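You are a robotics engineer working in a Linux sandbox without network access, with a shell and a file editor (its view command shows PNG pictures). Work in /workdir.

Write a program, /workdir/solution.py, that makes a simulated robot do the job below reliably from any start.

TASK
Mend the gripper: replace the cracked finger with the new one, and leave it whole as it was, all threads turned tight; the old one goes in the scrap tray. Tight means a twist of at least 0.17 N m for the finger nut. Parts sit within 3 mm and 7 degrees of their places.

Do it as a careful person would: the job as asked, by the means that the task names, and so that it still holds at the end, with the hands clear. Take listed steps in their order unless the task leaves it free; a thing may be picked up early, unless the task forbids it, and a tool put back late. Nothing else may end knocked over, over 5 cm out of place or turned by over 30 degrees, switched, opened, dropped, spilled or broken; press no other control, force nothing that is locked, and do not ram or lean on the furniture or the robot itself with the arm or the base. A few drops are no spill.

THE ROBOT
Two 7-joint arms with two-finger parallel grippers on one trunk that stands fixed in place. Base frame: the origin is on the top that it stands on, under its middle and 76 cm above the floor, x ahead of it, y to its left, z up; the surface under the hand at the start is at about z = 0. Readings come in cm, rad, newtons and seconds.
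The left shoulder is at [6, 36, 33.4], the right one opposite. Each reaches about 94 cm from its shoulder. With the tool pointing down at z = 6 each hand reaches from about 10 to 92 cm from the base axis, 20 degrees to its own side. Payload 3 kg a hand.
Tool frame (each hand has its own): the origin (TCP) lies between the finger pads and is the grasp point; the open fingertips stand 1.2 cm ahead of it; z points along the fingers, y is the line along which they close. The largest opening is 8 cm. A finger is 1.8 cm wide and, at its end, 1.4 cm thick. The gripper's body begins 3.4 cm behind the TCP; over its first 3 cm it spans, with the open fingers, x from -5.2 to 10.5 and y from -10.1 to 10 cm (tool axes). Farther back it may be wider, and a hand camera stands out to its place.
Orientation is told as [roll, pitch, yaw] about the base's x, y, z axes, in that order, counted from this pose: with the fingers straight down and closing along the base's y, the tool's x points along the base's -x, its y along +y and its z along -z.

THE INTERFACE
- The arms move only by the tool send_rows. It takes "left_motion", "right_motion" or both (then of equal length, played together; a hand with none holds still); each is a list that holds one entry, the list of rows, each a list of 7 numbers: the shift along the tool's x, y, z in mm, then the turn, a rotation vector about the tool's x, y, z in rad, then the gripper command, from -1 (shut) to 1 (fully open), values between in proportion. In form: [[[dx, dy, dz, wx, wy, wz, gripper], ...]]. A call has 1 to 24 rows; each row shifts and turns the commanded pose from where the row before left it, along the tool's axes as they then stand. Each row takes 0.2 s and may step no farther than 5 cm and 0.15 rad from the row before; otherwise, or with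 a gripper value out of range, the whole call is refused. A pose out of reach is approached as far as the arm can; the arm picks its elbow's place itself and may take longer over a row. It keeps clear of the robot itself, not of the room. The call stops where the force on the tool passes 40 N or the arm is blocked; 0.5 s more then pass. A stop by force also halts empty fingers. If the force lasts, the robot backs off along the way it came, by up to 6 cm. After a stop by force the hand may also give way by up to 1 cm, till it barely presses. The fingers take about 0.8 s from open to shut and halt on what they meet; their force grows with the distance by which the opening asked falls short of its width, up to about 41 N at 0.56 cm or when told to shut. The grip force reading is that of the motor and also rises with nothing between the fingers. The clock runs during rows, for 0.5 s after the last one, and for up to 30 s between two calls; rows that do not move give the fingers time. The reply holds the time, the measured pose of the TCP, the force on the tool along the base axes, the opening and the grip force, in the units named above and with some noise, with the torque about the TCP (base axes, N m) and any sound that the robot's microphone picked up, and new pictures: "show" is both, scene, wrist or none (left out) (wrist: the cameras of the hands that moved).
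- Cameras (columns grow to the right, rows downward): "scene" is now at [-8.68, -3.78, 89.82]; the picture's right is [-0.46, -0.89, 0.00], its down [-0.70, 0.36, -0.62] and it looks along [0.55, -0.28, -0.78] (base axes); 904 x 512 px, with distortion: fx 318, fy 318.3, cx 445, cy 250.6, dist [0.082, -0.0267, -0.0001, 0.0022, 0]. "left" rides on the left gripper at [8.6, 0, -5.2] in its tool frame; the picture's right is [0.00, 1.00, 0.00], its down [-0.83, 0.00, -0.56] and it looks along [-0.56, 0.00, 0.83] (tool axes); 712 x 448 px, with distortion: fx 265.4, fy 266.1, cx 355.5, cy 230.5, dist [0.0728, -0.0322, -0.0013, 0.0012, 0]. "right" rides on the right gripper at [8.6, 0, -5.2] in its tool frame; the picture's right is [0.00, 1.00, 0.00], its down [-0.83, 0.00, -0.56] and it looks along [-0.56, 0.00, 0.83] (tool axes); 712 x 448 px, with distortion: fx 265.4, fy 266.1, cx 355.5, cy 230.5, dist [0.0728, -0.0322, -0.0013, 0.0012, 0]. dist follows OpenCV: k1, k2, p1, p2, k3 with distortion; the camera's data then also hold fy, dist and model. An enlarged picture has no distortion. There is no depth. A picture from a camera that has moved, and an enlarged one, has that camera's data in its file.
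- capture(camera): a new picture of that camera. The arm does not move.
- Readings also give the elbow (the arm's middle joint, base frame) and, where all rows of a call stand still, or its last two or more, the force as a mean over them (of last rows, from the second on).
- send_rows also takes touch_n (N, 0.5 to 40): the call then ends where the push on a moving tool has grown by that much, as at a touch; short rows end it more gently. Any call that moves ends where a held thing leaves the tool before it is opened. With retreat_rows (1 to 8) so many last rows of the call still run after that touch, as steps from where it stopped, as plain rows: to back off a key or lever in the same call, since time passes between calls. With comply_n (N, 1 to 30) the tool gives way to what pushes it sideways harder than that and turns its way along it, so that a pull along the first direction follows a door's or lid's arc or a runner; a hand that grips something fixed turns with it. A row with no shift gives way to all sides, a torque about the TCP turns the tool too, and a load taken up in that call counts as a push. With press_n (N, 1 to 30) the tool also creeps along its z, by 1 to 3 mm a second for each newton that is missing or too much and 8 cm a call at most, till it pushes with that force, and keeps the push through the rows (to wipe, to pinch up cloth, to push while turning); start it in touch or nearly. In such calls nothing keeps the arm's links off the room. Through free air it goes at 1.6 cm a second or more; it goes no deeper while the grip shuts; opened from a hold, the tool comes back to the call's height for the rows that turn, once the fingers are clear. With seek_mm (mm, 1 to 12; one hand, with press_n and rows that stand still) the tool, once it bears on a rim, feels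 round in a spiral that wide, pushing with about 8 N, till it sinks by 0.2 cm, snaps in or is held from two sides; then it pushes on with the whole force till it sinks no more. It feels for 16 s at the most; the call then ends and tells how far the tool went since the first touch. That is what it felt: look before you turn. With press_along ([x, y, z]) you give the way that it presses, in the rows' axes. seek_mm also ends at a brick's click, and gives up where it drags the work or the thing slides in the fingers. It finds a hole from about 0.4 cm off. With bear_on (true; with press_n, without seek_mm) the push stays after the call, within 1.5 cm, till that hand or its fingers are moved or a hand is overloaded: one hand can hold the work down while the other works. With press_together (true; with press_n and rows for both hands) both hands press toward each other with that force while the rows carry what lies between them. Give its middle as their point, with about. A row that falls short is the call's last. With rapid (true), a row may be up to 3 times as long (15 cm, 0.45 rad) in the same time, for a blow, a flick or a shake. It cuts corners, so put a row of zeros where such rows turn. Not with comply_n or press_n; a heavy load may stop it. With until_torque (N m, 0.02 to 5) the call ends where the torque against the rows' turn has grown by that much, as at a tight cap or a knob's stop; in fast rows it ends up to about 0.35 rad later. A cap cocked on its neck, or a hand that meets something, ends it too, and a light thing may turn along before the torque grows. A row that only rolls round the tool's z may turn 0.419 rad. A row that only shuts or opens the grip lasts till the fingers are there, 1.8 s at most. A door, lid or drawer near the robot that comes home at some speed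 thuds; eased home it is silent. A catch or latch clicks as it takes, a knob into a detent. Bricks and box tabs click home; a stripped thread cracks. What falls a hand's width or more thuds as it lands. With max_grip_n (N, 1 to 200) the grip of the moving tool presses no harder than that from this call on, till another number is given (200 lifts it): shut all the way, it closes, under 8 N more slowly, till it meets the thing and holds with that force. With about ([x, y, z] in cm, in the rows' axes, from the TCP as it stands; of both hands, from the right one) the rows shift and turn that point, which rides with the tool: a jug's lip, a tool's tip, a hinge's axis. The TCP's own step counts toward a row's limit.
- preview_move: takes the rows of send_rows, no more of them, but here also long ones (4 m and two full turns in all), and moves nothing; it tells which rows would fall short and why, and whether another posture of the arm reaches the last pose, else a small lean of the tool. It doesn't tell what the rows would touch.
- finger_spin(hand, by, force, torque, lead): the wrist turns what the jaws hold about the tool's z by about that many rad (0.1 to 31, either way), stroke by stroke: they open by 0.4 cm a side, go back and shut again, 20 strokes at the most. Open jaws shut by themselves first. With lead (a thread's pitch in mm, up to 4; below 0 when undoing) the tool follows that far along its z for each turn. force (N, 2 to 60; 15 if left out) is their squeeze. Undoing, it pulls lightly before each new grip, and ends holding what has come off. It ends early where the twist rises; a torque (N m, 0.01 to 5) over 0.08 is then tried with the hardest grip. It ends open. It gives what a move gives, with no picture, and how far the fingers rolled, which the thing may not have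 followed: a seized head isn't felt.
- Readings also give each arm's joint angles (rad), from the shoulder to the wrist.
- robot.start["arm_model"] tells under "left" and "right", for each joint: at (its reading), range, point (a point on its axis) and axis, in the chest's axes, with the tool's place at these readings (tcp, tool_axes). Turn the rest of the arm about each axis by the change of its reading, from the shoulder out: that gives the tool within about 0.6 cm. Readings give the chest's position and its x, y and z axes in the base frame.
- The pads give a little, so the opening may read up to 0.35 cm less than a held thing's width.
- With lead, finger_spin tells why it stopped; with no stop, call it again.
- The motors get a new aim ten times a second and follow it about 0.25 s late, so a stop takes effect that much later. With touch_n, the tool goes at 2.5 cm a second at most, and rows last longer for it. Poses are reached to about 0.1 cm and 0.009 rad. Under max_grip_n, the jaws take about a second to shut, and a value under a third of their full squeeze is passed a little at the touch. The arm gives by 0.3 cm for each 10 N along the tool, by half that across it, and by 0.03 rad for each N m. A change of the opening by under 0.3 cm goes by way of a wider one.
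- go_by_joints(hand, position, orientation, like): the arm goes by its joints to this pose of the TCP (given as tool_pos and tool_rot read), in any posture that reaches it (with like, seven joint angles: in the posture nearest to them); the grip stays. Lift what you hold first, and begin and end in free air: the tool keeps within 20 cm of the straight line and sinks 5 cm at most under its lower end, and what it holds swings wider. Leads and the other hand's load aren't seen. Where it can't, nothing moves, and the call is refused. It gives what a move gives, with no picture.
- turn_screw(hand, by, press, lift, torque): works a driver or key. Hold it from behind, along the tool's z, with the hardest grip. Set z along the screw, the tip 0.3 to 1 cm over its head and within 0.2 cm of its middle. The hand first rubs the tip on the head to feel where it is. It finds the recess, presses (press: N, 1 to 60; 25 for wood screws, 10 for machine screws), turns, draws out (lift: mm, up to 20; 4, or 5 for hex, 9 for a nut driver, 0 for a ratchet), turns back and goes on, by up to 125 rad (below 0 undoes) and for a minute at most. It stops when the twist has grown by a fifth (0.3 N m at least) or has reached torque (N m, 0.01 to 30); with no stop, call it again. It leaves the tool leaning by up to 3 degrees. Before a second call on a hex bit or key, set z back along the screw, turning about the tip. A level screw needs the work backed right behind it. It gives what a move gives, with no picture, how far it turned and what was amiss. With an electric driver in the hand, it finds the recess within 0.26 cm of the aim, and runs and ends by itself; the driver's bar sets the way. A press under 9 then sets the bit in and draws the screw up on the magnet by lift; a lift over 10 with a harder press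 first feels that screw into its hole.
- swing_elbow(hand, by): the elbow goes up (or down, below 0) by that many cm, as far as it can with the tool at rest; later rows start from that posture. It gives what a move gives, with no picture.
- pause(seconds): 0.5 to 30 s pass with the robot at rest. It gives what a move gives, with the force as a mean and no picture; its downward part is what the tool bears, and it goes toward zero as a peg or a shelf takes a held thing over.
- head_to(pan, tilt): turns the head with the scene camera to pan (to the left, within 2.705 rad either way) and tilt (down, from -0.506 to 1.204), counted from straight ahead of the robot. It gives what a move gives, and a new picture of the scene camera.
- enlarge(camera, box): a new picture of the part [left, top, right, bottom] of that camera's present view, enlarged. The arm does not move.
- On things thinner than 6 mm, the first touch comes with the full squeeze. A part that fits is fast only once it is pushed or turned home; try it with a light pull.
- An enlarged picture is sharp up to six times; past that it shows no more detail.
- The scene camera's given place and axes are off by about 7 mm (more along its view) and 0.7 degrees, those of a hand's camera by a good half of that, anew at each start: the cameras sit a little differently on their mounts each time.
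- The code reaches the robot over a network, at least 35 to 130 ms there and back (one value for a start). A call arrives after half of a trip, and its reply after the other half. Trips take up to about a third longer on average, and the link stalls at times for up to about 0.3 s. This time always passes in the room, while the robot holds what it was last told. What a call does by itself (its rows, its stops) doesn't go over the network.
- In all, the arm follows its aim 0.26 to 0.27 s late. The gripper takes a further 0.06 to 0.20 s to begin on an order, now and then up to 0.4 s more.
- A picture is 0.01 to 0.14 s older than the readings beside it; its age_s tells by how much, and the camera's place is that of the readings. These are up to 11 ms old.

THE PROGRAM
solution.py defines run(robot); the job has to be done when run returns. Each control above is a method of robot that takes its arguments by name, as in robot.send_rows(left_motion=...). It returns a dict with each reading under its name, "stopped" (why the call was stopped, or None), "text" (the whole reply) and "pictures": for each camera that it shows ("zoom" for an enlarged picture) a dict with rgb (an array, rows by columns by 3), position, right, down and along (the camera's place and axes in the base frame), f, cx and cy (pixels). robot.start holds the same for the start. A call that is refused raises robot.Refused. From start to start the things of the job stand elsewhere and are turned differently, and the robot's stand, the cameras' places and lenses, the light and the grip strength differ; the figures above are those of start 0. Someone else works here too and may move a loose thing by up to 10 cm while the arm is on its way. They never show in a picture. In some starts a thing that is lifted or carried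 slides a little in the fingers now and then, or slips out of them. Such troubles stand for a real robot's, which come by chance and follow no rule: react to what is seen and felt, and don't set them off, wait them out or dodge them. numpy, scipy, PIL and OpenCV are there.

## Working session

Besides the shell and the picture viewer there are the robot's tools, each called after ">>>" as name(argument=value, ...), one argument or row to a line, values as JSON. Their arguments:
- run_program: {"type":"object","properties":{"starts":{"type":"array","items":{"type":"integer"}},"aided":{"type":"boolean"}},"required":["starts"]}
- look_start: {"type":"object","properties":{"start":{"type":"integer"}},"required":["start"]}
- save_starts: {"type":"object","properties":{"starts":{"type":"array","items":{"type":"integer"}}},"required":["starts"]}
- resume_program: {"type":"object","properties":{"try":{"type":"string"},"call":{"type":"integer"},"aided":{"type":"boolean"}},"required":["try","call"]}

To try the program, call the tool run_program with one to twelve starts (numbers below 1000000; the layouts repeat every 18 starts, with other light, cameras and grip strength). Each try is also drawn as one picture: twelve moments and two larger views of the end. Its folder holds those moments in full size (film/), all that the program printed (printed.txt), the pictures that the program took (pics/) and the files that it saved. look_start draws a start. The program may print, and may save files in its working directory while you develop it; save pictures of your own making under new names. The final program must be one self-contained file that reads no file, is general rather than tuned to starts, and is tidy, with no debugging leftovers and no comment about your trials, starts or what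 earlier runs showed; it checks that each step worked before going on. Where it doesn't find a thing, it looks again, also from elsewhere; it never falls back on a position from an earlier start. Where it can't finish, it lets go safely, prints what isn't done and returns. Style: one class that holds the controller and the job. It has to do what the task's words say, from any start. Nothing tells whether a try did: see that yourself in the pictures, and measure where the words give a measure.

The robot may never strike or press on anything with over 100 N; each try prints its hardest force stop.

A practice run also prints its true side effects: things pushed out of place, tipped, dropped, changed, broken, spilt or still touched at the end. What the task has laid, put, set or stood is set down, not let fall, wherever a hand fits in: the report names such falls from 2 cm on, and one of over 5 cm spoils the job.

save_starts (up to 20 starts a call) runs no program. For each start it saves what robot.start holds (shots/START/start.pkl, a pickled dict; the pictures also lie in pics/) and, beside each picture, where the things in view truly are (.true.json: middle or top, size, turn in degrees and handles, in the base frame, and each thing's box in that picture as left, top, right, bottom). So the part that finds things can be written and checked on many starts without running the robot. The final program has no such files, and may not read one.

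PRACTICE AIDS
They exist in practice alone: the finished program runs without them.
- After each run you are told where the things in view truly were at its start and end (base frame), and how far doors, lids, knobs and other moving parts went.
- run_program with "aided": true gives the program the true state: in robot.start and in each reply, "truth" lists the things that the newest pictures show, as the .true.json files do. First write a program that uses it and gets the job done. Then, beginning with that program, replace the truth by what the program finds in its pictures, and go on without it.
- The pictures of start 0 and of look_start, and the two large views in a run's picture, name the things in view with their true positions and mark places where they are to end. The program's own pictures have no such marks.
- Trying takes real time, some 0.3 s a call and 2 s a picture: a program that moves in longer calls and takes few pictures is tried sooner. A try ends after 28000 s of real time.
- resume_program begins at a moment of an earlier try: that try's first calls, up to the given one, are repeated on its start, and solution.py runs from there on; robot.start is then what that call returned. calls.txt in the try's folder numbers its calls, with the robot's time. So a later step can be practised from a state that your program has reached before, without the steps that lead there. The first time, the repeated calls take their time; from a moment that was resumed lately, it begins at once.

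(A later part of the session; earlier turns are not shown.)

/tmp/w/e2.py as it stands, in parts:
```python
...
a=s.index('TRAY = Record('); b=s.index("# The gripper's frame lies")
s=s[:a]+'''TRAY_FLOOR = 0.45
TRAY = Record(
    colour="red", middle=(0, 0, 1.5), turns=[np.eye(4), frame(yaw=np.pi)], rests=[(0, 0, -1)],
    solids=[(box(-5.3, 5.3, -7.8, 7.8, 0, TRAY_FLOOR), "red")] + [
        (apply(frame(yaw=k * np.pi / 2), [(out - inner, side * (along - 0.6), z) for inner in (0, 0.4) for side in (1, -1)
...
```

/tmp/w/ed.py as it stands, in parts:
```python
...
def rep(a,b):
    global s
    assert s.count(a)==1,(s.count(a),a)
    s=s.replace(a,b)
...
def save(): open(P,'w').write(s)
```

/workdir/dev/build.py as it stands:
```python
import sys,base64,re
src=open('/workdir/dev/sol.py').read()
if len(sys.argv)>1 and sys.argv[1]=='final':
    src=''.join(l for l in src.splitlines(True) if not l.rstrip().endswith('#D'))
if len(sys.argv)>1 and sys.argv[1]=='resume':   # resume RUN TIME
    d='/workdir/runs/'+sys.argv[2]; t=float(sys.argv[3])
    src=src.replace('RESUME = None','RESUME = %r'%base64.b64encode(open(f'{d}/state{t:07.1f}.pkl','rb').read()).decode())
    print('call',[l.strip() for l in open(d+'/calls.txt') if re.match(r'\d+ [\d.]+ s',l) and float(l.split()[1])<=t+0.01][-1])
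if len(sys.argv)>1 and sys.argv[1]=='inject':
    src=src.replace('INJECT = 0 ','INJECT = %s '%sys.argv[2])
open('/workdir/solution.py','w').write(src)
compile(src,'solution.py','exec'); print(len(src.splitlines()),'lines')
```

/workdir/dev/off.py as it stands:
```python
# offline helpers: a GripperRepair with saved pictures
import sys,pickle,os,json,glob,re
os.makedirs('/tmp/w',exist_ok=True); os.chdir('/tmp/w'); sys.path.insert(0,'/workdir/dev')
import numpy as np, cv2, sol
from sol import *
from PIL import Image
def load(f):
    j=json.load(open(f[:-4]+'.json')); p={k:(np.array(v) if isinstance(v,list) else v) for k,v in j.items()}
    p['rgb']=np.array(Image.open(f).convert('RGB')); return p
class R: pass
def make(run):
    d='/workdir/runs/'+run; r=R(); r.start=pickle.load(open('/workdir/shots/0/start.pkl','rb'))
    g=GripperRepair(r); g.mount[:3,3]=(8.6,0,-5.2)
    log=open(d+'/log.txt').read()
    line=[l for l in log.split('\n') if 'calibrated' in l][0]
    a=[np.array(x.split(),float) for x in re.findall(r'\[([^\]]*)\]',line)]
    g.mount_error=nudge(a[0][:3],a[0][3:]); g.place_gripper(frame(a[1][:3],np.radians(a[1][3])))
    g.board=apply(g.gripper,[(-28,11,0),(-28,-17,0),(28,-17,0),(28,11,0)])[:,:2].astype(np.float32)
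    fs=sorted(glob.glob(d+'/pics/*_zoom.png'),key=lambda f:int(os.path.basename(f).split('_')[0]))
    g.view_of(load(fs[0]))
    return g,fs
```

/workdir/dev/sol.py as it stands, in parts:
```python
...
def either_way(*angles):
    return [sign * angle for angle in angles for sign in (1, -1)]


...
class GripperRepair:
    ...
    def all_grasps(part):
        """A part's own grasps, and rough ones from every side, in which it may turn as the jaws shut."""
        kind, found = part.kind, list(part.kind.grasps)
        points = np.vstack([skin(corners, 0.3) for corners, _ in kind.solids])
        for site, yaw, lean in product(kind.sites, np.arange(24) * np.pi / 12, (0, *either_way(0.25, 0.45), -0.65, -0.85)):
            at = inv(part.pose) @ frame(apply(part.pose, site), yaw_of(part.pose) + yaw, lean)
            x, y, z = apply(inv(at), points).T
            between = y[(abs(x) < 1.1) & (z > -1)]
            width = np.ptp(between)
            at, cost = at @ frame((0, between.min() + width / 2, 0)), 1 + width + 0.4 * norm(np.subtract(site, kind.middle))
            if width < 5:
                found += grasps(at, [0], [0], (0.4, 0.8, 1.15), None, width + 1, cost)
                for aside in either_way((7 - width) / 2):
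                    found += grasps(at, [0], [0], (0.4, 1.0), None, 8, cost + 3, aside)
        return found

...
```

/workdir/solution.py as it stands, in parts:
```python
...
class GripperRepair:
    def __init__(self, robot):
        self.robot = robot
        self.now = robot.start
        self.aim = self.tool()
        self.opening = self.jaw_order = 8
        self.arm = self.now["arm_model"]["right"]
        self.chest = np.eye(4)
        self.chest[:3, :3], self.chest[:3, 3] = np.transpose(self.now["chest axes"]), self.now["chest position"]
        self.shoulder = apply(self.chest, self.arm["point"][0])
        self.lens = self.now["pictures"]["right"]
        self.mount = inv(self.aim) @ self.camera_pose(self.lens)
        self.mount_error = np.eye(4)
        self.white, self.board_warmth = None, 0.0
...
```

```bash
cd /workdir && sed -n 1210,1580p dev/sol.py
```

```text
        """The same for the nearest loose part that may be in the hand's way, with goals farther off."""
        def distance(pose):
            return norm(pose[:2, 3] - part.pose[:2, 3])

        others = [p for p in (*self.nuts, self.bar, self.new) if p.state == "loose" and p is not part]
        for other in sorted(others, key=lambda p: distance(p.pose)):
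            spots = [spot for spot in self.free_spots(other, [-other.pose[2, :3]], 99, 3) if distance(spot[1]) > 16]
            grasp = distance(other.pose) < 15 and self.plan(other, spots, other.kind.grasps)
            if grasp:
                return other, grasp, spots
        return None

    def fetch(self, part, goals):
        """Gets a part into the hand so that it can go to one of goals(part), by way of the board if it lies awkwardly.

        A lying nut is stood up first, as its tilt in the jaws is hard to see.
        """
        for attempt in range(7):
            self.find_lost()
            if part.state == "held":
                return
            if part.kind is NUT:  # it is round, so its y axis may be taken to be level
                part.pose = part.pose @ frame(yaw=np.arctan2(part.pose[2, 1], part.pose[2, 0]))
            if part.kind is not NUT or tilt_of(part) < 0.5 or attempt > 4:
                grasp = self.plan(part, goals(part), self.all_grasps(part) if part is self.old else part.kind.grasps)
                if grasp is not None:
                    return self.pick(part, grasp)
            detour = self.righting(part) or self.shifting(part) or self.clearing(part)
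            if not detour:
                break
            moved, grasp, spots = detour
            self.pick(moved, grasp)
            self.set_down(moved, spots)
        raise RuntimeError(f"the hand cannot get at the {part.name}")

    def hold(self, part, grasp):
        part.state, part.grasp, part.hold, part.width = "held", grasp, inv(grasp.pose), self.now["right_grip_width"]
        self.held = part

    def pick(self, part, grasp):
        """Grips a part, after a last look at a loose one, and lifts it gently."""
        self.travel(self.above(part.pose @ grasp.entry, 3, opening=grasp.opening), grasp.opening)
        mounted, part.state = part.state == "mounted", "lost"
        if not mounted:
            support, pose = self.refine([self.picture(apply(part.pose, corners_of(part.kind.solids)), 25)], part, part.pose)
            if support < 0.45:
                raise RuntimeError(f"the {part.name} is no longer where it was")
            part.pose = pose
        if not self.approach(part.pose @ grasp.entry, tolerance=0.05 if mounted else 0.1):
            raise RuntimeError(f"the hand met something on its way to the {part.name}")
        width = self.shut_jaws(part.kind.force)
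        self.log("   shut", part.name, width, self.now["right_gripper_force"], self.now["right_ft_force"])  #D
        if width < 0.5 or (grasp.width and abs(width - grasp.width + 0.05) > 0.35):
            self.open_jaws(grasp.opening)
            raise RuntimeError(f"the jaws missed the {part.name}")
        self.hold(part, grasp)
        lift = self.gripper[2, 3] + STUD_TOP + 0.5 - apply(part.pose, corners_of(part.kind.solids))[:, 2].min()
        if lift < 5 and not self.draw_off(max(lift, 0.5), 8):
            self.release(part)
            self.found(part, part.pose)
            raise RuntimeError(f"the {part.name} sticks on the studs")

    def draw_off(self, height, force):
        """Gives way to any sideways force and lifts what the jaws hold. Where that sticks, goes back and says False."""
        start = shifted(self.aim, np.multiply(self.now["right_ft_force"], (ARM_GIVE, ARM_GIVE, 0)))
        self.move(start)
        if self.move(raised(start, height), step=0.25, touch_n=force):
            return True
        self.move(start, step=0.25, touch_n=6)
        return False

    def release(self, part):
        """Opens the jaws and takes them up, clear of the part."""
        part.pose, part.state, self.held = self.tool() @ part.hold, "loose", None
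        self.open_jaws(part.grasp.opening)
        self.move(self.above(self.aim, 3), step=2)

    def carry(self, part, goals, short):
        """Takes the held part over a goal that the hand can bring it to, or that short of. Gives the goal or None."""
        walls = self.walls(sunk=short)
        for _ in range(3):
            goal = self.easiest(goals, part.hold, part.grasp.opening, walls, self.angles(self.aim)[0])[1]
            if goal is None:
                break
            self.travel(self.above(goal @ inv(part.hold), 3, 1.5))
            self.measure_hold(part)
            if self.strain(goal @ inv(part.hold), part.grasp.opening, walls) < np.inf:
                self.log("  carry", part.name, "goal", self.pp(goal), "tool", self.pp(goal @ inv(part.hold) @ FINGERS_DOWN))  #D
                return goal
        return None

    def set_down(self, part, goals):
        """Lowers the held part till the surface takes it, and looks how it stands."""
        goal = self.carry(part, goals, 0.4)
        if goal is None:
            goal = self.carry(part, self.free_spots(part, [part.hold[2, :3]]), 2)
        if goal is None:
            raise RuntimeError(f"there is no room to set the {part.name} down")
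        tool = goal @ inv(part.hold)
        self.travel(self.above(tool, 3))
        if self.move(raised(tool, 0.7), step=0.5, touch_n=3):
            self.move(raised(tool, -1.3), step=0.12, touch_n=2.5)
        height = self.tool()[2, 3] - tool[2, 3]
        self.log("   set down", part.name, round(height, 2), self.now["right_ft_force"])  #D
        if not -1.15 < height < (1.15 if part.grasp.width else 4):
            self.move(self.above(self.aim, 3))
            raise RuntimeError(f"the {part.name} found no footing")
        self.release(part)
        pose = raised(part.pose, goal[2, 3] - part.pose[2, 3])
        support, part.pose = self.refine([self.picture(apply(pose, corners_of(part.kind.solids)), 25)], part, pose)
        if support < 0.55:
            part.state = "lost"

    def slide_on(self, part):
        """Puts the held part on its studs, trying slightly other places where it does not go on."""
        for attempt, offset in enumerate(np.array([(0, 0), (0, 0), (1, 0), (-1, 0), (0, 1), (0, -1)]) * 0.11):
            goal = self.carry(part, self.seats(part), 0.5)
            if goal is None:
                break
            tool = shifted(goal, self.gripper[:3, :3] @ (*offset, 0)) @ inv(part.hold)
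            bottom = apply(goal, corners_of(part.kind.solids))[:, 2].min()
            depth, holes = self.gripper[2, 3] + STUD_TOP - bottom, apply(part.hold @ inv(goal), (*goal[:2, 3], bottom))
            self.travel(self.above(tool, 3))
            if self.approach(raised(tool, depth + 0.25), holes, 0.03):
                for _ in range(4):
                    self.move(raised(self.aim, tool[2, 3] - 0.3 - self.tool()[2, 3]), step=0.15, touch_n=4)
                    left = self.tool()[2, 3] - tool[2, 3]
                    self.log("   slide_on", part.name, offset, "left", round(left, 2), "of", round(depth, 2), self.now["right_ft_force"], (self.tool() - tool)[:2, 3].round(2))  #D
                    if left < 0.2 or left > depth - 0.3:
                        break
                if attempt and left > depth - 0.25 and part is not self.new:
                    self.move(still=2, press_n=5, seek_mm=3, press_along=(-self.aim[2, :3]).round(3).tolist())
                    self.aim = self.tool()
                    left = self.aim[2, 3] - tool[2, 3]
                    self.log("   seek", part.name, "left", round(left, 2), self.now["right_ft_force"], (self.tool() - tool)[:2, 3].round(2))  #D
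                if left < min(0.5, depth - 0.25):
                    self.release(part)
                    part.state, part.pose = "mounted", raised(self.gripper @ part.seat, THREAD_LENGTH * (part.kind is NUT))
                    return
            self.move(raised(self.aim, depth + 1), step=0.5)
        self.set_down(part, self.free_spots(part))
        raise RuntimeError(f"the {part.name} does not go on its studs")

    # ------------------------------------------------------------ the nuts

    def hand_to_nut(self, nut, yaw):
        """Brings the open jaws down round the head of a mounted nut."""
        nut.pose = frame(nut.pose[:3, 3], yaw)
        tool = nut.pose @ NUT.grasps[0].pose
        if abs(self.now["right_joint angles"][2]) > 0.15:
            self.straighten()
        self.travel(self.above(tool, 3, opening=NUT_OPENING), NUT_OPENING)
        if not self.approach(tool):
            raise RuntimeError("the hand met something on its way to a nut")
        return tool

    def grip_nut(self, force):
        if abs(self.shut_jaws(force) - NUT.grasps[0].width) > 0.25:
            self.open_jaws(NUT_OPENING)
            raise RuntimeError("the jaws missed a nut")

    def regrip(self, angle, tool):
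        """Opens, rolls back and centres the jaws on the nut again."""
        self.opening = self.jaw_order = NUT_OPENING
        self.move()
        self.roll(angle)
        error = tool[:3, 3] - self.tool()[:3, 3]
        if norm(error) > 0.1:
            self.move(shifted(self.aim, 0.6 * error))

    def unscrew(self, nut):
        """Undoes a nut stroke by stroke, and ends holding it."""
        low, high = self.yaw_range(nut.pose[:3, 3])
        tool, lead = self.hand_to_nut(nut, low), (high - low) / (2 * np.pi) * THREAD_PITCH
        rise = (inv(self.gripper) @ nut.pose)[2, 3] - NUT_SEAT
        for stroke in range(int((THREAD_LENGTH - min(rise, THREAD_LENGTH)) / lead) + 3):
            self.grip_nut(NUT.force if stroke else 200)
            self.roll(low - high, -lead)
            self.log("   stroke", stroke, (self.tool() - tool)[:3, 3].round(2), self.now["right_ft_force"], self.now["right_ft_torque"], self.now["right_grip_width"], self.now["right_joint angles"][2::2])  #D
            rise += lead
            if rise < THREAD_LENGTH + 0.05:
                tool, nut.pose = raised(tool, lead), raised(nut.pose, lead)
            elif self.draw_off(1.0, 4):
                return self.hold(nut, NUT.grasps[0])
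            self.regrip(high - low, tool)
        raise RuntimeError("a nut does not come off")

    def run_down(self, nut):
        """Turns a nut down with a light grip till it bears on the clamp bar."""
        low, high = self.yaw_range(nut.pose[:3, 3])
        tool, seat = self.hand_to_nut(nut, high), (self.gripper @ nut.seat @ NUT.grasps[0].pose)[2, 3]
        for stroke in range(14):
            self.grip_nut(20)
            free = self.roll(high - low, 0.1, until_torque=0.1)
            turned = high - self.angles(self.tool())[0]
            self.log("   stroke", stroke, round(turned, 2), (self.tool() - tool)[:3, 3].round(2), self.now["right_ft_force"], self.now["right_ft_torque"], self.now["right_grip_width"])  #D
            drop = min(turned / (2 * np.pi) * THREAD_PITCH, tool[2, 3] - seat)
            tool, nut.pose = raised(tool, -drop), raised(nut.pose, -drop)
            if not free and turned < 1.2 and tool[2, 3] < seat + 0.2:
                break
            self.regrip(-turned, tool)
        self.open_jaws(NUT_OPENING)
        self.move(self.above(self.aim, 3))
        self.inspect(fresh=nut)
        if (inv(self.gripper) @ nut.pose)[2, 3] > NUT_SEAT + 0.15:
            raise RuntimeError("a nut has not gone down its thread")

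    def tighten(self, nut):
        """Turns a nut on in short steps till the twist that it resists with is well over the one asked for.

        Where the pads slip before that, the twist peaks as they ride over the knurl, and those peaks have to do.
        """
        tool, twists = self.hand_to_nut(nut, np.mean(self.yaw_range(nut.pose[:3, 3])) + 0.8), [0] * 32
        for force, margin in ((TIGHTENING_GRIP, 1.5), (TIGHTENING_GRIP, 1.35), (200, 1.35), (200, 1.2), (200, 1.05)):
            self.grip_nut(force)
            for _ in range(16):
                self.roll(0.08)
                twists.append(self.now["right_ft_torque"][2])
                firm = np.mean(twists[-3:]) > 1.5 * TIGHT and min(twists[-3:]) > TIGHT
                if firm:
                    break
            self.log("   tighten", force, self.now["right_gripper_force"], twists[-16:], round(np.percentile(twists[-32:], 87), 2))  #D
            if firm or np.percentile(twists[-32:], 87) > margin * TIGHT:
                self.open_jaws(NUT_OPENING)
                self.move(self.above(self.aim, 3))
                return
            self.regrip(-16 * 0.08, tool)
        raise RuntimeError("a nut does not come tight")

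    # ------------------------------------------------------------ the job

    def prepare(self, part):
        """Looks round before a part is handled, and frees the hand of any other."""
        self.review()
        if self.held and self.held is not part:
            self.set_down(self.held, self.free_spots(self.held))
            self.review()

    def take_off(self, part):
        """Takes a part off the gripper and sets it down: the cracked finger in the tray, all else on the board."""
        spots = self.tray_spots if part is self.old else self.free_spots
        self.prepare(part)
        if part.state == "mounted":
            self.inspect(fresh=part)
            if part.kind is NUT:
                self.unscrew(part)
        elif part.state == "loose" and part is not self.old and part.pose[2, 3] < self.level() + 5:
            return
        elif part.state == "loose" and self.in_tray() and not self.plan(part, spots(part), self.all_grasps(part)):
            return
        self.fetch(part, spots)
        if INJECT < 0 and part.kind is NUT and not getattr(part, "toppled", 0):  #D
            part.toppled = 1; u, v = self.rng.uniform(13, 22), self.rng.uniform(-9, 5)  #D
            at = apply(self.gripper, (u, v, 0)); self.travel(self.above(frame(at, self.rng.uniform(-1.2, 1.8), self.rng.choice([-0.5, 0.5])) @ FINGERS_DOWN, -4))  #D
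            self.held = None; part.state, part.pose = "lost", self.tool() @ part.hold; self.log("INJECT", part.name, u, v)  #D
            self.open_jaws(4); self.move(still=3); raise RuntimeError(f"the {part.name} was dropped on purpose")  #D
        self.set_down(part, spots(part))
        if part is self.old:
            self.review()
            if not self.in_tray():
                raise RuntimeError("the cracked finger is not in the tray")

    def in_tray(self):
        corners = apply(inv(self.tray.pose) @ self.old.pose, corners_of(OLD_FINGER.solids))
        return (abs(corners[:, :2]) < corners_of(TRAY.solids)[:, :2].max(0)).all() and corners[:, 2].min() < 1.2

    def put_on(self, part):
        """Puts a part on its studs, and runs a nut down."""
        self.prepare(part)
        if part.state == "loose":
            self.inspect()
        if part.state != "mounted":
            self.fetch(part, self.seats)
            self.slide_on(part)
        self.inspect(fresh=part)
        if part.kind is NUT:
            self.run_down(part)

    def fasten(self, nuts):
        self.inspect(np.sign(nuts[0].seat[0, 3]))
        for nut in nuts:
            self.tighten(nut)

    def check(self):
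        """A last look at the mended side and at the tray."""
        self.inspect()
        self.review()
        if not self.in_tray():
            self.take_off(self.old)

    def make_room(self):
        """Takes the left hand out of the way and gives the right arm an upright elbow."""
        start, park = self.tool("left"), self.shoulder * (1, -1, 1) + (39, -6, 9)
        shift = start[:3, :3].T @ (park - start[:3, 3])
        lift = start[:3, :3].T @ (0, 0, max(0, park[2] - start[2, 3]))
        rows = []
        for leg in (lift, shift - lift):
            count = int(norm(leg) // 4) + 1
            rows += [[*map(float, leg * 10 / count), 0, 0, 0, 1]] * count
        self.now = self.robot.send_rows(left_motion=[rows])
        if self.now["stopped"]:
            raise RuntimeError("the left arm was stopped on its way")
        self.straighten()

    def back_off(self):
        """Gets the hand up into free air after a step has failed."""
        if not self.held and self.jaw_order == 0:
            self.open_jaws(min(8, self.now["right_grip_width"] + 1))
        with suppress(RuntimeError):
            self.move(self.above(self.aim, 0, room=6), step=1, touch_n=10)

    def run(self):
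        steps = [("move the left arm aside", self.make_room), ("find the gripper", self.survey)]
        steps += [(f"take off the {part.name}", self.take_off, part) for part in (*self.nuts, self.bar, self.old)]
        steps += [(f"put on the {part.name}", self.put_on, part) for part in (self.new, self.bar, *self.nuts)]
        steps += [("tighten the new finger's nuts", self.fasten, self.nuts),
                  ("tighten the other finger's nuts", self.fasten, self.far_nuts), ("check the work", self.check)]
        failures = 0
        steps = steps[-getattr(self, "todo", 99):]  #D
        while steps and failures < 8:
            name, step, *arguments = steps[0]
            self.log("STEP", name); dump(self, len(steps))  #D
            try:
                if failures:
                    self.back_off()
                step(*arguments)
                steps, failures = steps[1:], 0
            except (RuntimeError, ValueError, self.robot.Refused) as trouble:
                print(f"While trying to {name}: {trouble}.")
                self.log("TROUBLE", name, trouble)  #D
                if not isinstance(trouble, RuntimeError): import traceback; traceback.print_exc(file=LOG)  #D
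                failures += 1
        self.withdraw()
        print("Not done: " + "; ".join(step[0] for step in steps) + "." if steps else "The gripper is mended.")

    def withdraw(self):
        """Sets down whatever the hand still holds and takes the hand clear."""
        for _ in range(3):
            try:
                self.back_off()
                if self.held:
                    self.set_down(self.held, self.free_spots(self.held))
                self.move(self.above(self.aim, 0, room=12))
                if self.gripper is not None: self.look_down(*self.gripper[:2, 3], 45); self.picture()  #D
                return
            except (RuntimeError, ValueError, self.robot.Refused) as trouble:
                print(f"While taking the hand clear: {trouble}.")


import pickle, io, base64  #D
KINDS = dict(old=OLD_FINGER, new=NEW_FINGER, bar=BAR, nut=NUT, tray=TRAY)  #D
RESUME = None  #D
class P(pickle.Pickler):  #D
    def persistent_id(self, o): return next((k for k, v in KINDS.items() if v is o), None)  #D
class U(pickle.Unpickler):  #D
    def persistent_load(self, k): return KINDS[k]  #D
def dump(g, todo):  #D
    d = {k: v for k, v in g.__dict__.items() if k not in ("robot", "now", "lens")}  #D
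    d["now"] = {k: v for k, v in g.now.items() if k not in ("pictures", "truth")}; d["todo"] = todo  #D
    d["lens"] = {**g.lens, "rgb": g.lens["rgb"].shape}  #D
    with open(f"state{g.now['t']:07.1f}.pkl", "wb") as f: P(f).dump(d)  #D
def restore(data, robot=None):  #D
    g = GripperRepair.__new__(GripperRepair); g.__dict__ = U(io.BytesIO(data)).load(); g.robot = robot  #D
    g.lens["rgb"] = np.zeros(g.lens["rgb"], np.uint8)  #D
    return g  #D
def run(robot):
    if RESUME: return restore(base64.b64decode(RESUME), robot).run()  #D
    GripperRepair(robot).run()
```

```bash
cd /workdir && cp dev/sol.py dev/sol_028pre.py && cat /tmp/w/t8.py | head -60; cat /tmp/w/ed.py; cat /tmp/w/cases.py | head -40
```

```text
from cases import *
def trial(g,part,goals):
    t=time.time(); chain=''
    for attempt in range(7):
        if part.kind is NUT: part.pose=part.pose@frame(yaw=np.arctan2(part.pose[2,1],part.pose[2,0]))
        if part.kind is not NUT or tilt_of(part)<0.5 or attempt>4:
            gr=g.plan(part,goals(part),g.all_grasps(part) if part is g.old else part.kind.grasps)
            if gr is not None: chain+='D%.0f'%np.degrees(np.arccos(-gr.pose[2,2])); break
        for c,f in zip('RSC',(g.righting,g.shifting,g.clearing)):
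            d=f(part)
            if d: chain+=c; break
        if not d: chain+='-FAIL'; break
        m,gr,spots=d; m.state='held'
        goal=g.easiest(spots,inv(gr.pose),gr.opening,g.walls(sunk=0.4),0)[1]; m.state='loose'
        down=-goal[2,:3]
        best=max(((np.dot(down,turn[:3,:3]@np.array(r)/norm(r)),turn[:3,:3]@np.array(r)) for r in m.kind.rests for turn in m.kind.turns),key=first)[1]
        d=goal[:3,:3]@best/norm(best); ax=np.cross(d,(0,0,-1)); 
        R=nudge((0,0,0),ax/max(norm(ax),1e-9)*np.arccos(np.clip(-d[2],-1,1)))
        mid=apply(goal,m.kind.middle); p=R@goal; p=shifted(p,mid-apply(p,m.kind.middle))
        m.pose=raised(p,g.level()-apply(p,corners_of(m.kind.solids))[:,2].min())
        if chain.endswith('SSS'): chain+='-LOOP'; break
    else: chain+='-LOOP'
    return f'{chain}({time.time()-t:.0f}s)'
if __name__=='__main__':
  for k in sys.argv[1:] or CASES:
    g,part=case(k)
    print(k,part.name,len(g.all_grasps(part)),len(g.free_spots(part))//8,g.in_tray(),trial(g,part,g.tray_spots if part is g.old else g.seats),flush=True)
import re
P='/workdir/dev/sol.py'
s=open(P).read()
def rep(a,b):
    global s
    assert s.count(a)==1,(s.count(a),a)
    s=s.replace(a,b)
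def method(name,new):
    """replace a whole method (with its decorator line kept)"""
    global s
    m=re.search(r'^    def %s\(.*?(?=^    def |^    @static|^    # -----|^def run)'%name,s,re.S|re.M)
    assert m,name
    tail='\n\n' if s[m.end():].startswith('def run') else '\n'
    s=s[:m.start()]+(new.strip('\n')+'\n'+tail if new.strip() else '')+s[m.end():]
def save(): open(P,'w').write(s)
import sys,time; sys.path.insert(0,'/workdir/dev')
from off import *
GripperRepair.log=lambda self,*a: None
CASES={'105':('023_start105',541.1,'new'),'108':('023_start108',622.8,'old'),'109':('023_start109',538.9,'new'),'110':('023_start110',642.4,'bar'),'7':('023_start7',547.9,'new'),'12':('021_start12',605.4,'bar')}
def case(k):
    run,t,name=CASES[k]
    g=restore(open(f'/workdir/runs/{run}/state{t:07.1f}.pkl','rb').read())
    return g,getattr(g,name)
CASES.update({'121':('025_start121',616.6,'bar'),'126':('025_start126',600.1,'bar'),'129':('025_start129',576.8,'bar')})
def case(k):
    run,t,name=CASES[k]
    g=restore(open(f'/workdir/runs/{run}/state{t:07.1f}.pkl','rb').read())
    return g,(g.nuts[int(name[3])] if name.startswith('nut') else getattr(g,name))
CASES['142']=('026_start142',915.8,'nut1')
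CASES['134']=('026_start134',761.6,'nut1')
CASES['148']=('027_start148',930.2,'nut0'); CASES['150']=('027_start150',638.6,'nut0'); CASES['144']=('027_start144',1309.1,'nut1'); CASES['154']=('027_start154',974.6,'nut0')
```

```bash
cd /tmp/w && python3 - <<'E'
exec(open('/tmp/w/ed.py').read())
rep("(0, *either_way(0.25, 0.45), -0.65, -0.85)","(0, *either_way(0.25, 0.45), 0.55, -0.65, -0.85)")
save()
E
cat /workdir/dev/off.py | head -20; (timeout 500 python3 t8.py 150 & timeout 500 python3 t8.py 142 & timeout 500 python3 t8.py 134 & wait)
```

```text
# offline helpers: a GripperRepair with saved pictures
import sys,pickle,os,json,glob,re
os.makedirs('/tmp/w',exist_ok=True); os.chdir('/tmp/w'); sys.path.insert(0,'/workdir/dev')
import numpy as np, cv2, sol
from sol import *
from PIL import Image
def load(f):
    j=json.load(open(f[:-4]+'.json')); p={k:(np.array(v) if isinstance(v,list) else v) for k,v in j.items()}
    p['rgb']=np.array(Image.open(f).convert('RGB')); return p
class R: pass
def make(run):
    d='/workdir/runs/'+run; r=R(); r.start=pickle.load(open('/workdir/shots/0/start.pkl','rb'))
    g=GripperRepair(r); g.mount[:3,3]=(8.6,0,-5.2)
    log=open(d+'/log.txt').read()
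    line=[l for l in log.split('\n') if 'calibrated' in l][0]
    a=[np.array(x.split(),float) for x in re.findall(r'\[([^\]]*)\]',line)]
    g.mount_error=nudge(a[0][:3],a[0][3:]); g.place_gripper(frame(a[1][:3],np.radians(a[1][3])))
    g.board=apply(g.gripper,[(-28,11,0),(-28,-17,0),(28,-17,0),(28,11,0)])[:,:2].astype(np.float32)
    fs=sorted(glob.glob(d+'/pics/*_zoom.png'),key=lambda f:int(os.path.basename(f).split('_')[0]))
    g.view_of(load(fs[0]))
134 finger nut 2712 24 True D0(0s)
150 finger nut 2712 24 True -FAIL(28s)
142 finger nut 2712 24 True -FAIL(34s)
```

```bash
cd /tmp/w && cat t15.py; timeout 500 python3 t15.py 150 | tail -30
```

```text
from cases import *
g,part=case(sys.argv[1]); walls=g.walls(); res=[]
for gr in g.all_grasps(part):
    if gr.width: continue
    pose=part.pose@gr.entry
    if -pose[2,2]<0.4: continue
    pts=g.hand_points(gr.opening)
    res.append((g.room(pose,pts,walls),pose,gr))
res.sort(key=lambda r:-r[0])
for r,pose,gr in res[:6]:
    pts=g.hand_points(gr.opening);P=apply(pose,pts[0]); loc=inv(g.gripper)@pose; out=[]
    for i,(lo,hi,pl) in enumerate(walls):
        d=(P@pl[:,:3].T+pl[:,3]).max(1)-pts[1]
        if d.min()<0.08: out.append((i,round(d.min(),1),pts[0][d.argmin()].round(1).tolist()))
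    print(round(r,2),gr.opening,loc[:3,3].round(1),'z',loc[:3,2].round(2),'x',loc[:3,0].round(2),out,len(walls))
-0.3 8 [10.6 -7.1 -6.9] z [ 0.11  0.51 -0.85] x [0.18 0.83 0.52] [(0, np.float64(-0.3), [6.1, -2.5, -4.4]), (1, np.float64(-0.2), [0.5, -5.4, 1.3])] 30
-0.39 8 [10.6 -7.  -6.9] z [ 0.09  0.42 -0.9 ] x [-0.19 -0.88 -0.43] [(0, np.float64(-0.4), [-5.4, 2.5, -4.6]), (1, np.float64(-0.2), [-0.4, 5.4, 1.3])] 30
-0.41 4.41035249746148 [ 8.8 -6.6 -6.8] z [-0.02  0.43 -0.9 ] x [ 0.04 -0.9  -0.43] [(0, np.float64(-0.4), [-5.4, -0.5, -4.6]), (7, np.float64(-0.0), [-5.4, 0.5, -4.6]), (10, np.float64(0.0), [-5.4, 1.5, -4.6])] 30
-0.47 8 [10.6 -6.4 -6.9] z [-0.02  0.43 -0.9 ] x [ 0.04 -0.9  -0.43] [(0, np.float64(-0.5), [-5.4, 1.5, -4.6]), (7, np.float64(-0.1), [-5.4, 2.5, -4.6]), (10, np.float64(-0.1), [-5.4, 2.5, -4.6])] 30
-0.48 8 [ 8.4 -7.2 -6.6] z [-0.46  0.24 -0.85] x [-0.76  0.39  0.52] [(0, np.float64(-0.5), [0.9, 4.0, 1.3]), (7, np.float64(-0.5), [7.0, 2.5, -4.4]), (10, np.float64(-0.5), [7.0, 2.5, -4.4])] 30
-0.48 8 [ 7.  -6.6 -6.9] z [-0.02  0.43 -0.9 ] x [ 0.04 -0.9  -0.43] [(0, np.float64(-0.5), [-5.4, -2.5, -4.6]), (7, np.float64(-0.1), [-5.4, -1.5, -4.6]), (10, np.float64(-0.1), [-5.4, -0.5, -4.6])] 30
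```

```bash
cd /tmp/w && python3 - <<'E'
exec(open('/tmp/w/ed.py').read())
rep("(0, *either_way(0.25, 0.45), 0.55, -0.65, -0.85)","(0, *either_way(0.25, 0.45), -0.65, -0.85)")
rep("""        self.robot = robot
        self.now = robot.start
""","""        self.robot = robot
        self.troubles = RuntimeError, ValueError, cv2.error, robot.Refused
        self.now = robot.start
""")
s=s.replace("except (RuntimeError, ValueError, self.robot.Refused) as trouble:","except self.troubles as trouble:")
s=s.replace('if k not in ("robot", "now", "lens")}  #D','if k not in ("robot", "now", "lens", "troubles")}  #D')
s=s.replace("g.robot = robot  #D","g.robot = robot; g.troubles = (RuntimeError, ValueError, cv2.error) + ((robot.Refused,) if robot else ())  #D")
save()
E
cd /workdir && python3 dev/build.py final && awk 'length>120{print FILENAME": "FNR": "length}' solution.py | wc -l; awk 'length>120{print FNR": "length}' solution.py | tr '\n' ' '; python3 -m pyflakes solution.py 2>&1 | head; python3 -m pycodestyle --max-line-length=130 solution.py 2>&1 | head -20; grep -n "#D\|log(\|truth\|INJECT" solution.py
```

```text
1486 lines
27
123: 122 182: 122 283: 122 338: 123 408: 123 475: 121 513: 125 518: 122 684: 121 692: 128 721: 121 766: 123 782: 124 791: 123 813: 121 873: 126 933: 121 946: 129 987: 126 992: 122 996: 124 1002: 127 1035: 121 1116: 123 1121: 124 1198: 124 1286: 123 
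python3.13: No module named pyflakes
python3.13: No module named pycodestyle
506:        red, blue = np.log(soft[..., 0] / soft[..., 1]), np.log(soft[..., 2] / soft[..., 1])
```

```bash
cd /workdir && cp solution.py /tmp/w/before_wrap.py && awk 'length>120{print FNR": "$0}' solution.py; python3 - <<'E'
import ast,re,collections
src=open('/workdir/solution.py').read(); t=ast.parse(src)
names=collections.Counter(re.findall(r'[A-Za-z_]\w*',src))
print([n for n,c in names.items() if c==1 and any(isinstance(x,(ast.FunctionDef,)) and x.name==n or isinstance(x,ast.Name) and x.id==n and isinstance(x.ctx,ast.Store) or isinstance(x,ast.alias) and (x.asname or x.name)==n for x in ast.walk(t))])
# unused locals / args
for f in ast.walk(t):
    if isinstance(f,ast.FunctionDef):
        st={x.id for x in ast.walk(f) if isinstance(x,ast.Name) and isinstance(x.ctx,ast.Store)}|{a.arg for a in f.args.args}
        ld={x.id for x in ast.walk(f) if isinstance(x,ast.Name) and isinstance(x.ctx,ast.Load)}
        u=st-ld-{'_'}
        if u: print(f.name,u)
E
```

```text
123: FOREARM = np.array([(0, 0, 5.5), (0, 3.5, 5.5), (0, 7.5, 5.5), (-7, 8, 4.5), (-14, 7, 4.5), (-22, 0, 6.5), (-30, 0, 6.5)])
182:         (apply(frame(yaw=k * np.pi / 2), [(out - inner, side * (along - 0.6), z) for inner in (0, 0.4) for side in (1, -1)
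283:         """Plays steps (shift, turn) given in the tool's axes. False if a touch or twist that was asked for ended them."""
338:         self.now = self.robot.go_by_joints(hand="right", position=pose[:3, 3].tolist(), orientation=[0, 0, float(azimuth)],
408:             on = [p.kind for p in self.parts if p.state == "mounted" and p.seat[0, 3] * side > 0 and p.seat[1, 3] * y > -1]
475:         return lean + 0.3 * abs(arm.joints[4]) + 1.5 * max(0, 0.5 - spare) + 0.5 * max(0, 1.6 - body) + 0.6 * (2 - links)
513:                    "beige": ramp(red - blue - self.board_warmth, 0.06, 0.11) * ramp(np.maximum(red, -1.4 * blue), 0.55, 0.4),
518:                       centre=np.array([picture["cx"], picture["cy"]]), nominal=nominal, camera=nominal @ self.mount_error,
684:         return [(ray, area / view.f ** 2) for ray, area in zip(self.rays(view, centres[1:]), stats[1:, cv2.CC_STAT_AREA])
692:             areas = [area * ((point - eye) @ view.camera[:3, 2] / size) ** 2 for (_, area), eye, view in zip(pair, eyes, views)]
721:             best = max((centred(self.resting(kind, rest, middle, yaw)) for yaw in np.arange(24) * np.pi / 12), key=first)
766:                 if min(self.room(tool, points, walls), self.arm_room(tool, walls)) > 1 and self.posture(tool).spare > 0.15:
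782:         spots += [apply(self.gripper, (x, y, 0)) for x, y in ((18, 8), (28, -6), (12, -18), (-8, -18), (-24, -6), (-10, 8))]
791:                         leads += [(*guess, point, pair) for guess in self.guesses(pair, part, point)[:1] if guess[0] > 0.5]
813:                 best = max(best, ((support + shown) / 2 + 0.12 * (self.seated(part, pose) is not None), pose), key=first)
873:             score = np.prod([np.mean([np.roll(layer, -(apply(frame(yaw=yaw), mark)[1::-1] / cell).round().astype(int), (0, 1))
933:             pose = self.above(self.looking(middle, np.mean(self.yaw_range(middle)) + turn, lean, distance, across), 0, 2)
946:             return [gripper @ part.seat @ nudge((a, b, 0), (0, 0, c)) for part, (a, b, c) in zip(mounted, x[10:].reshape(-1, 3))]
987:             return change, [change @ self.gripper @ raised(part.seat, (inv(self.gripper) @ part.pose)[2, 3] - part.seat[2, 3])
992:             return placed(change, studs) + [s for part, pose in zip(shown, found) for s in placed(pose, part.kind.solids)]
996:         spread = np.r_[0.3, 0.3, 0.02, 0.02, np.ravel([self.play(p) * ((4, 4, 10, 2) if p is fresh else 1) for p in shown])]
1002:             if fresh is not None and np.allclose(apply(before, (STUD_X, 0, 0)), apply(self.gripper, (STUD_X, 0, 0)), atol=0.6):
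1035:             x = self.fit([view], lambda x, _: placed(view.tool @ adjusted(guess, pivot, x), kind.solids), spread, others)
1116:         for site, yaw, lean in product(kind.sites, np.arange(24) * np.pi / 12, (0, *either_way(0.25, 0.45), -0.65, -0.85)):
1121:             at, cost = at @ frame((0, between.min() + width / 2, 0)), 1 + width + 0.4 * norm(np.subtract(site, kind.middle))
1198:             support, pose = self.refine([self.picture(apply(part.pose, corners_of(part.kind.solids)), 25)], part, part.pose)
1286:                     part.state, part.pose = "mounted", raised(self.gripper @ part.seat, THREAD_LENGTH * (part.kind is NUT))
['__init__']
edges {'self'}
run_down {'stroke'}
```

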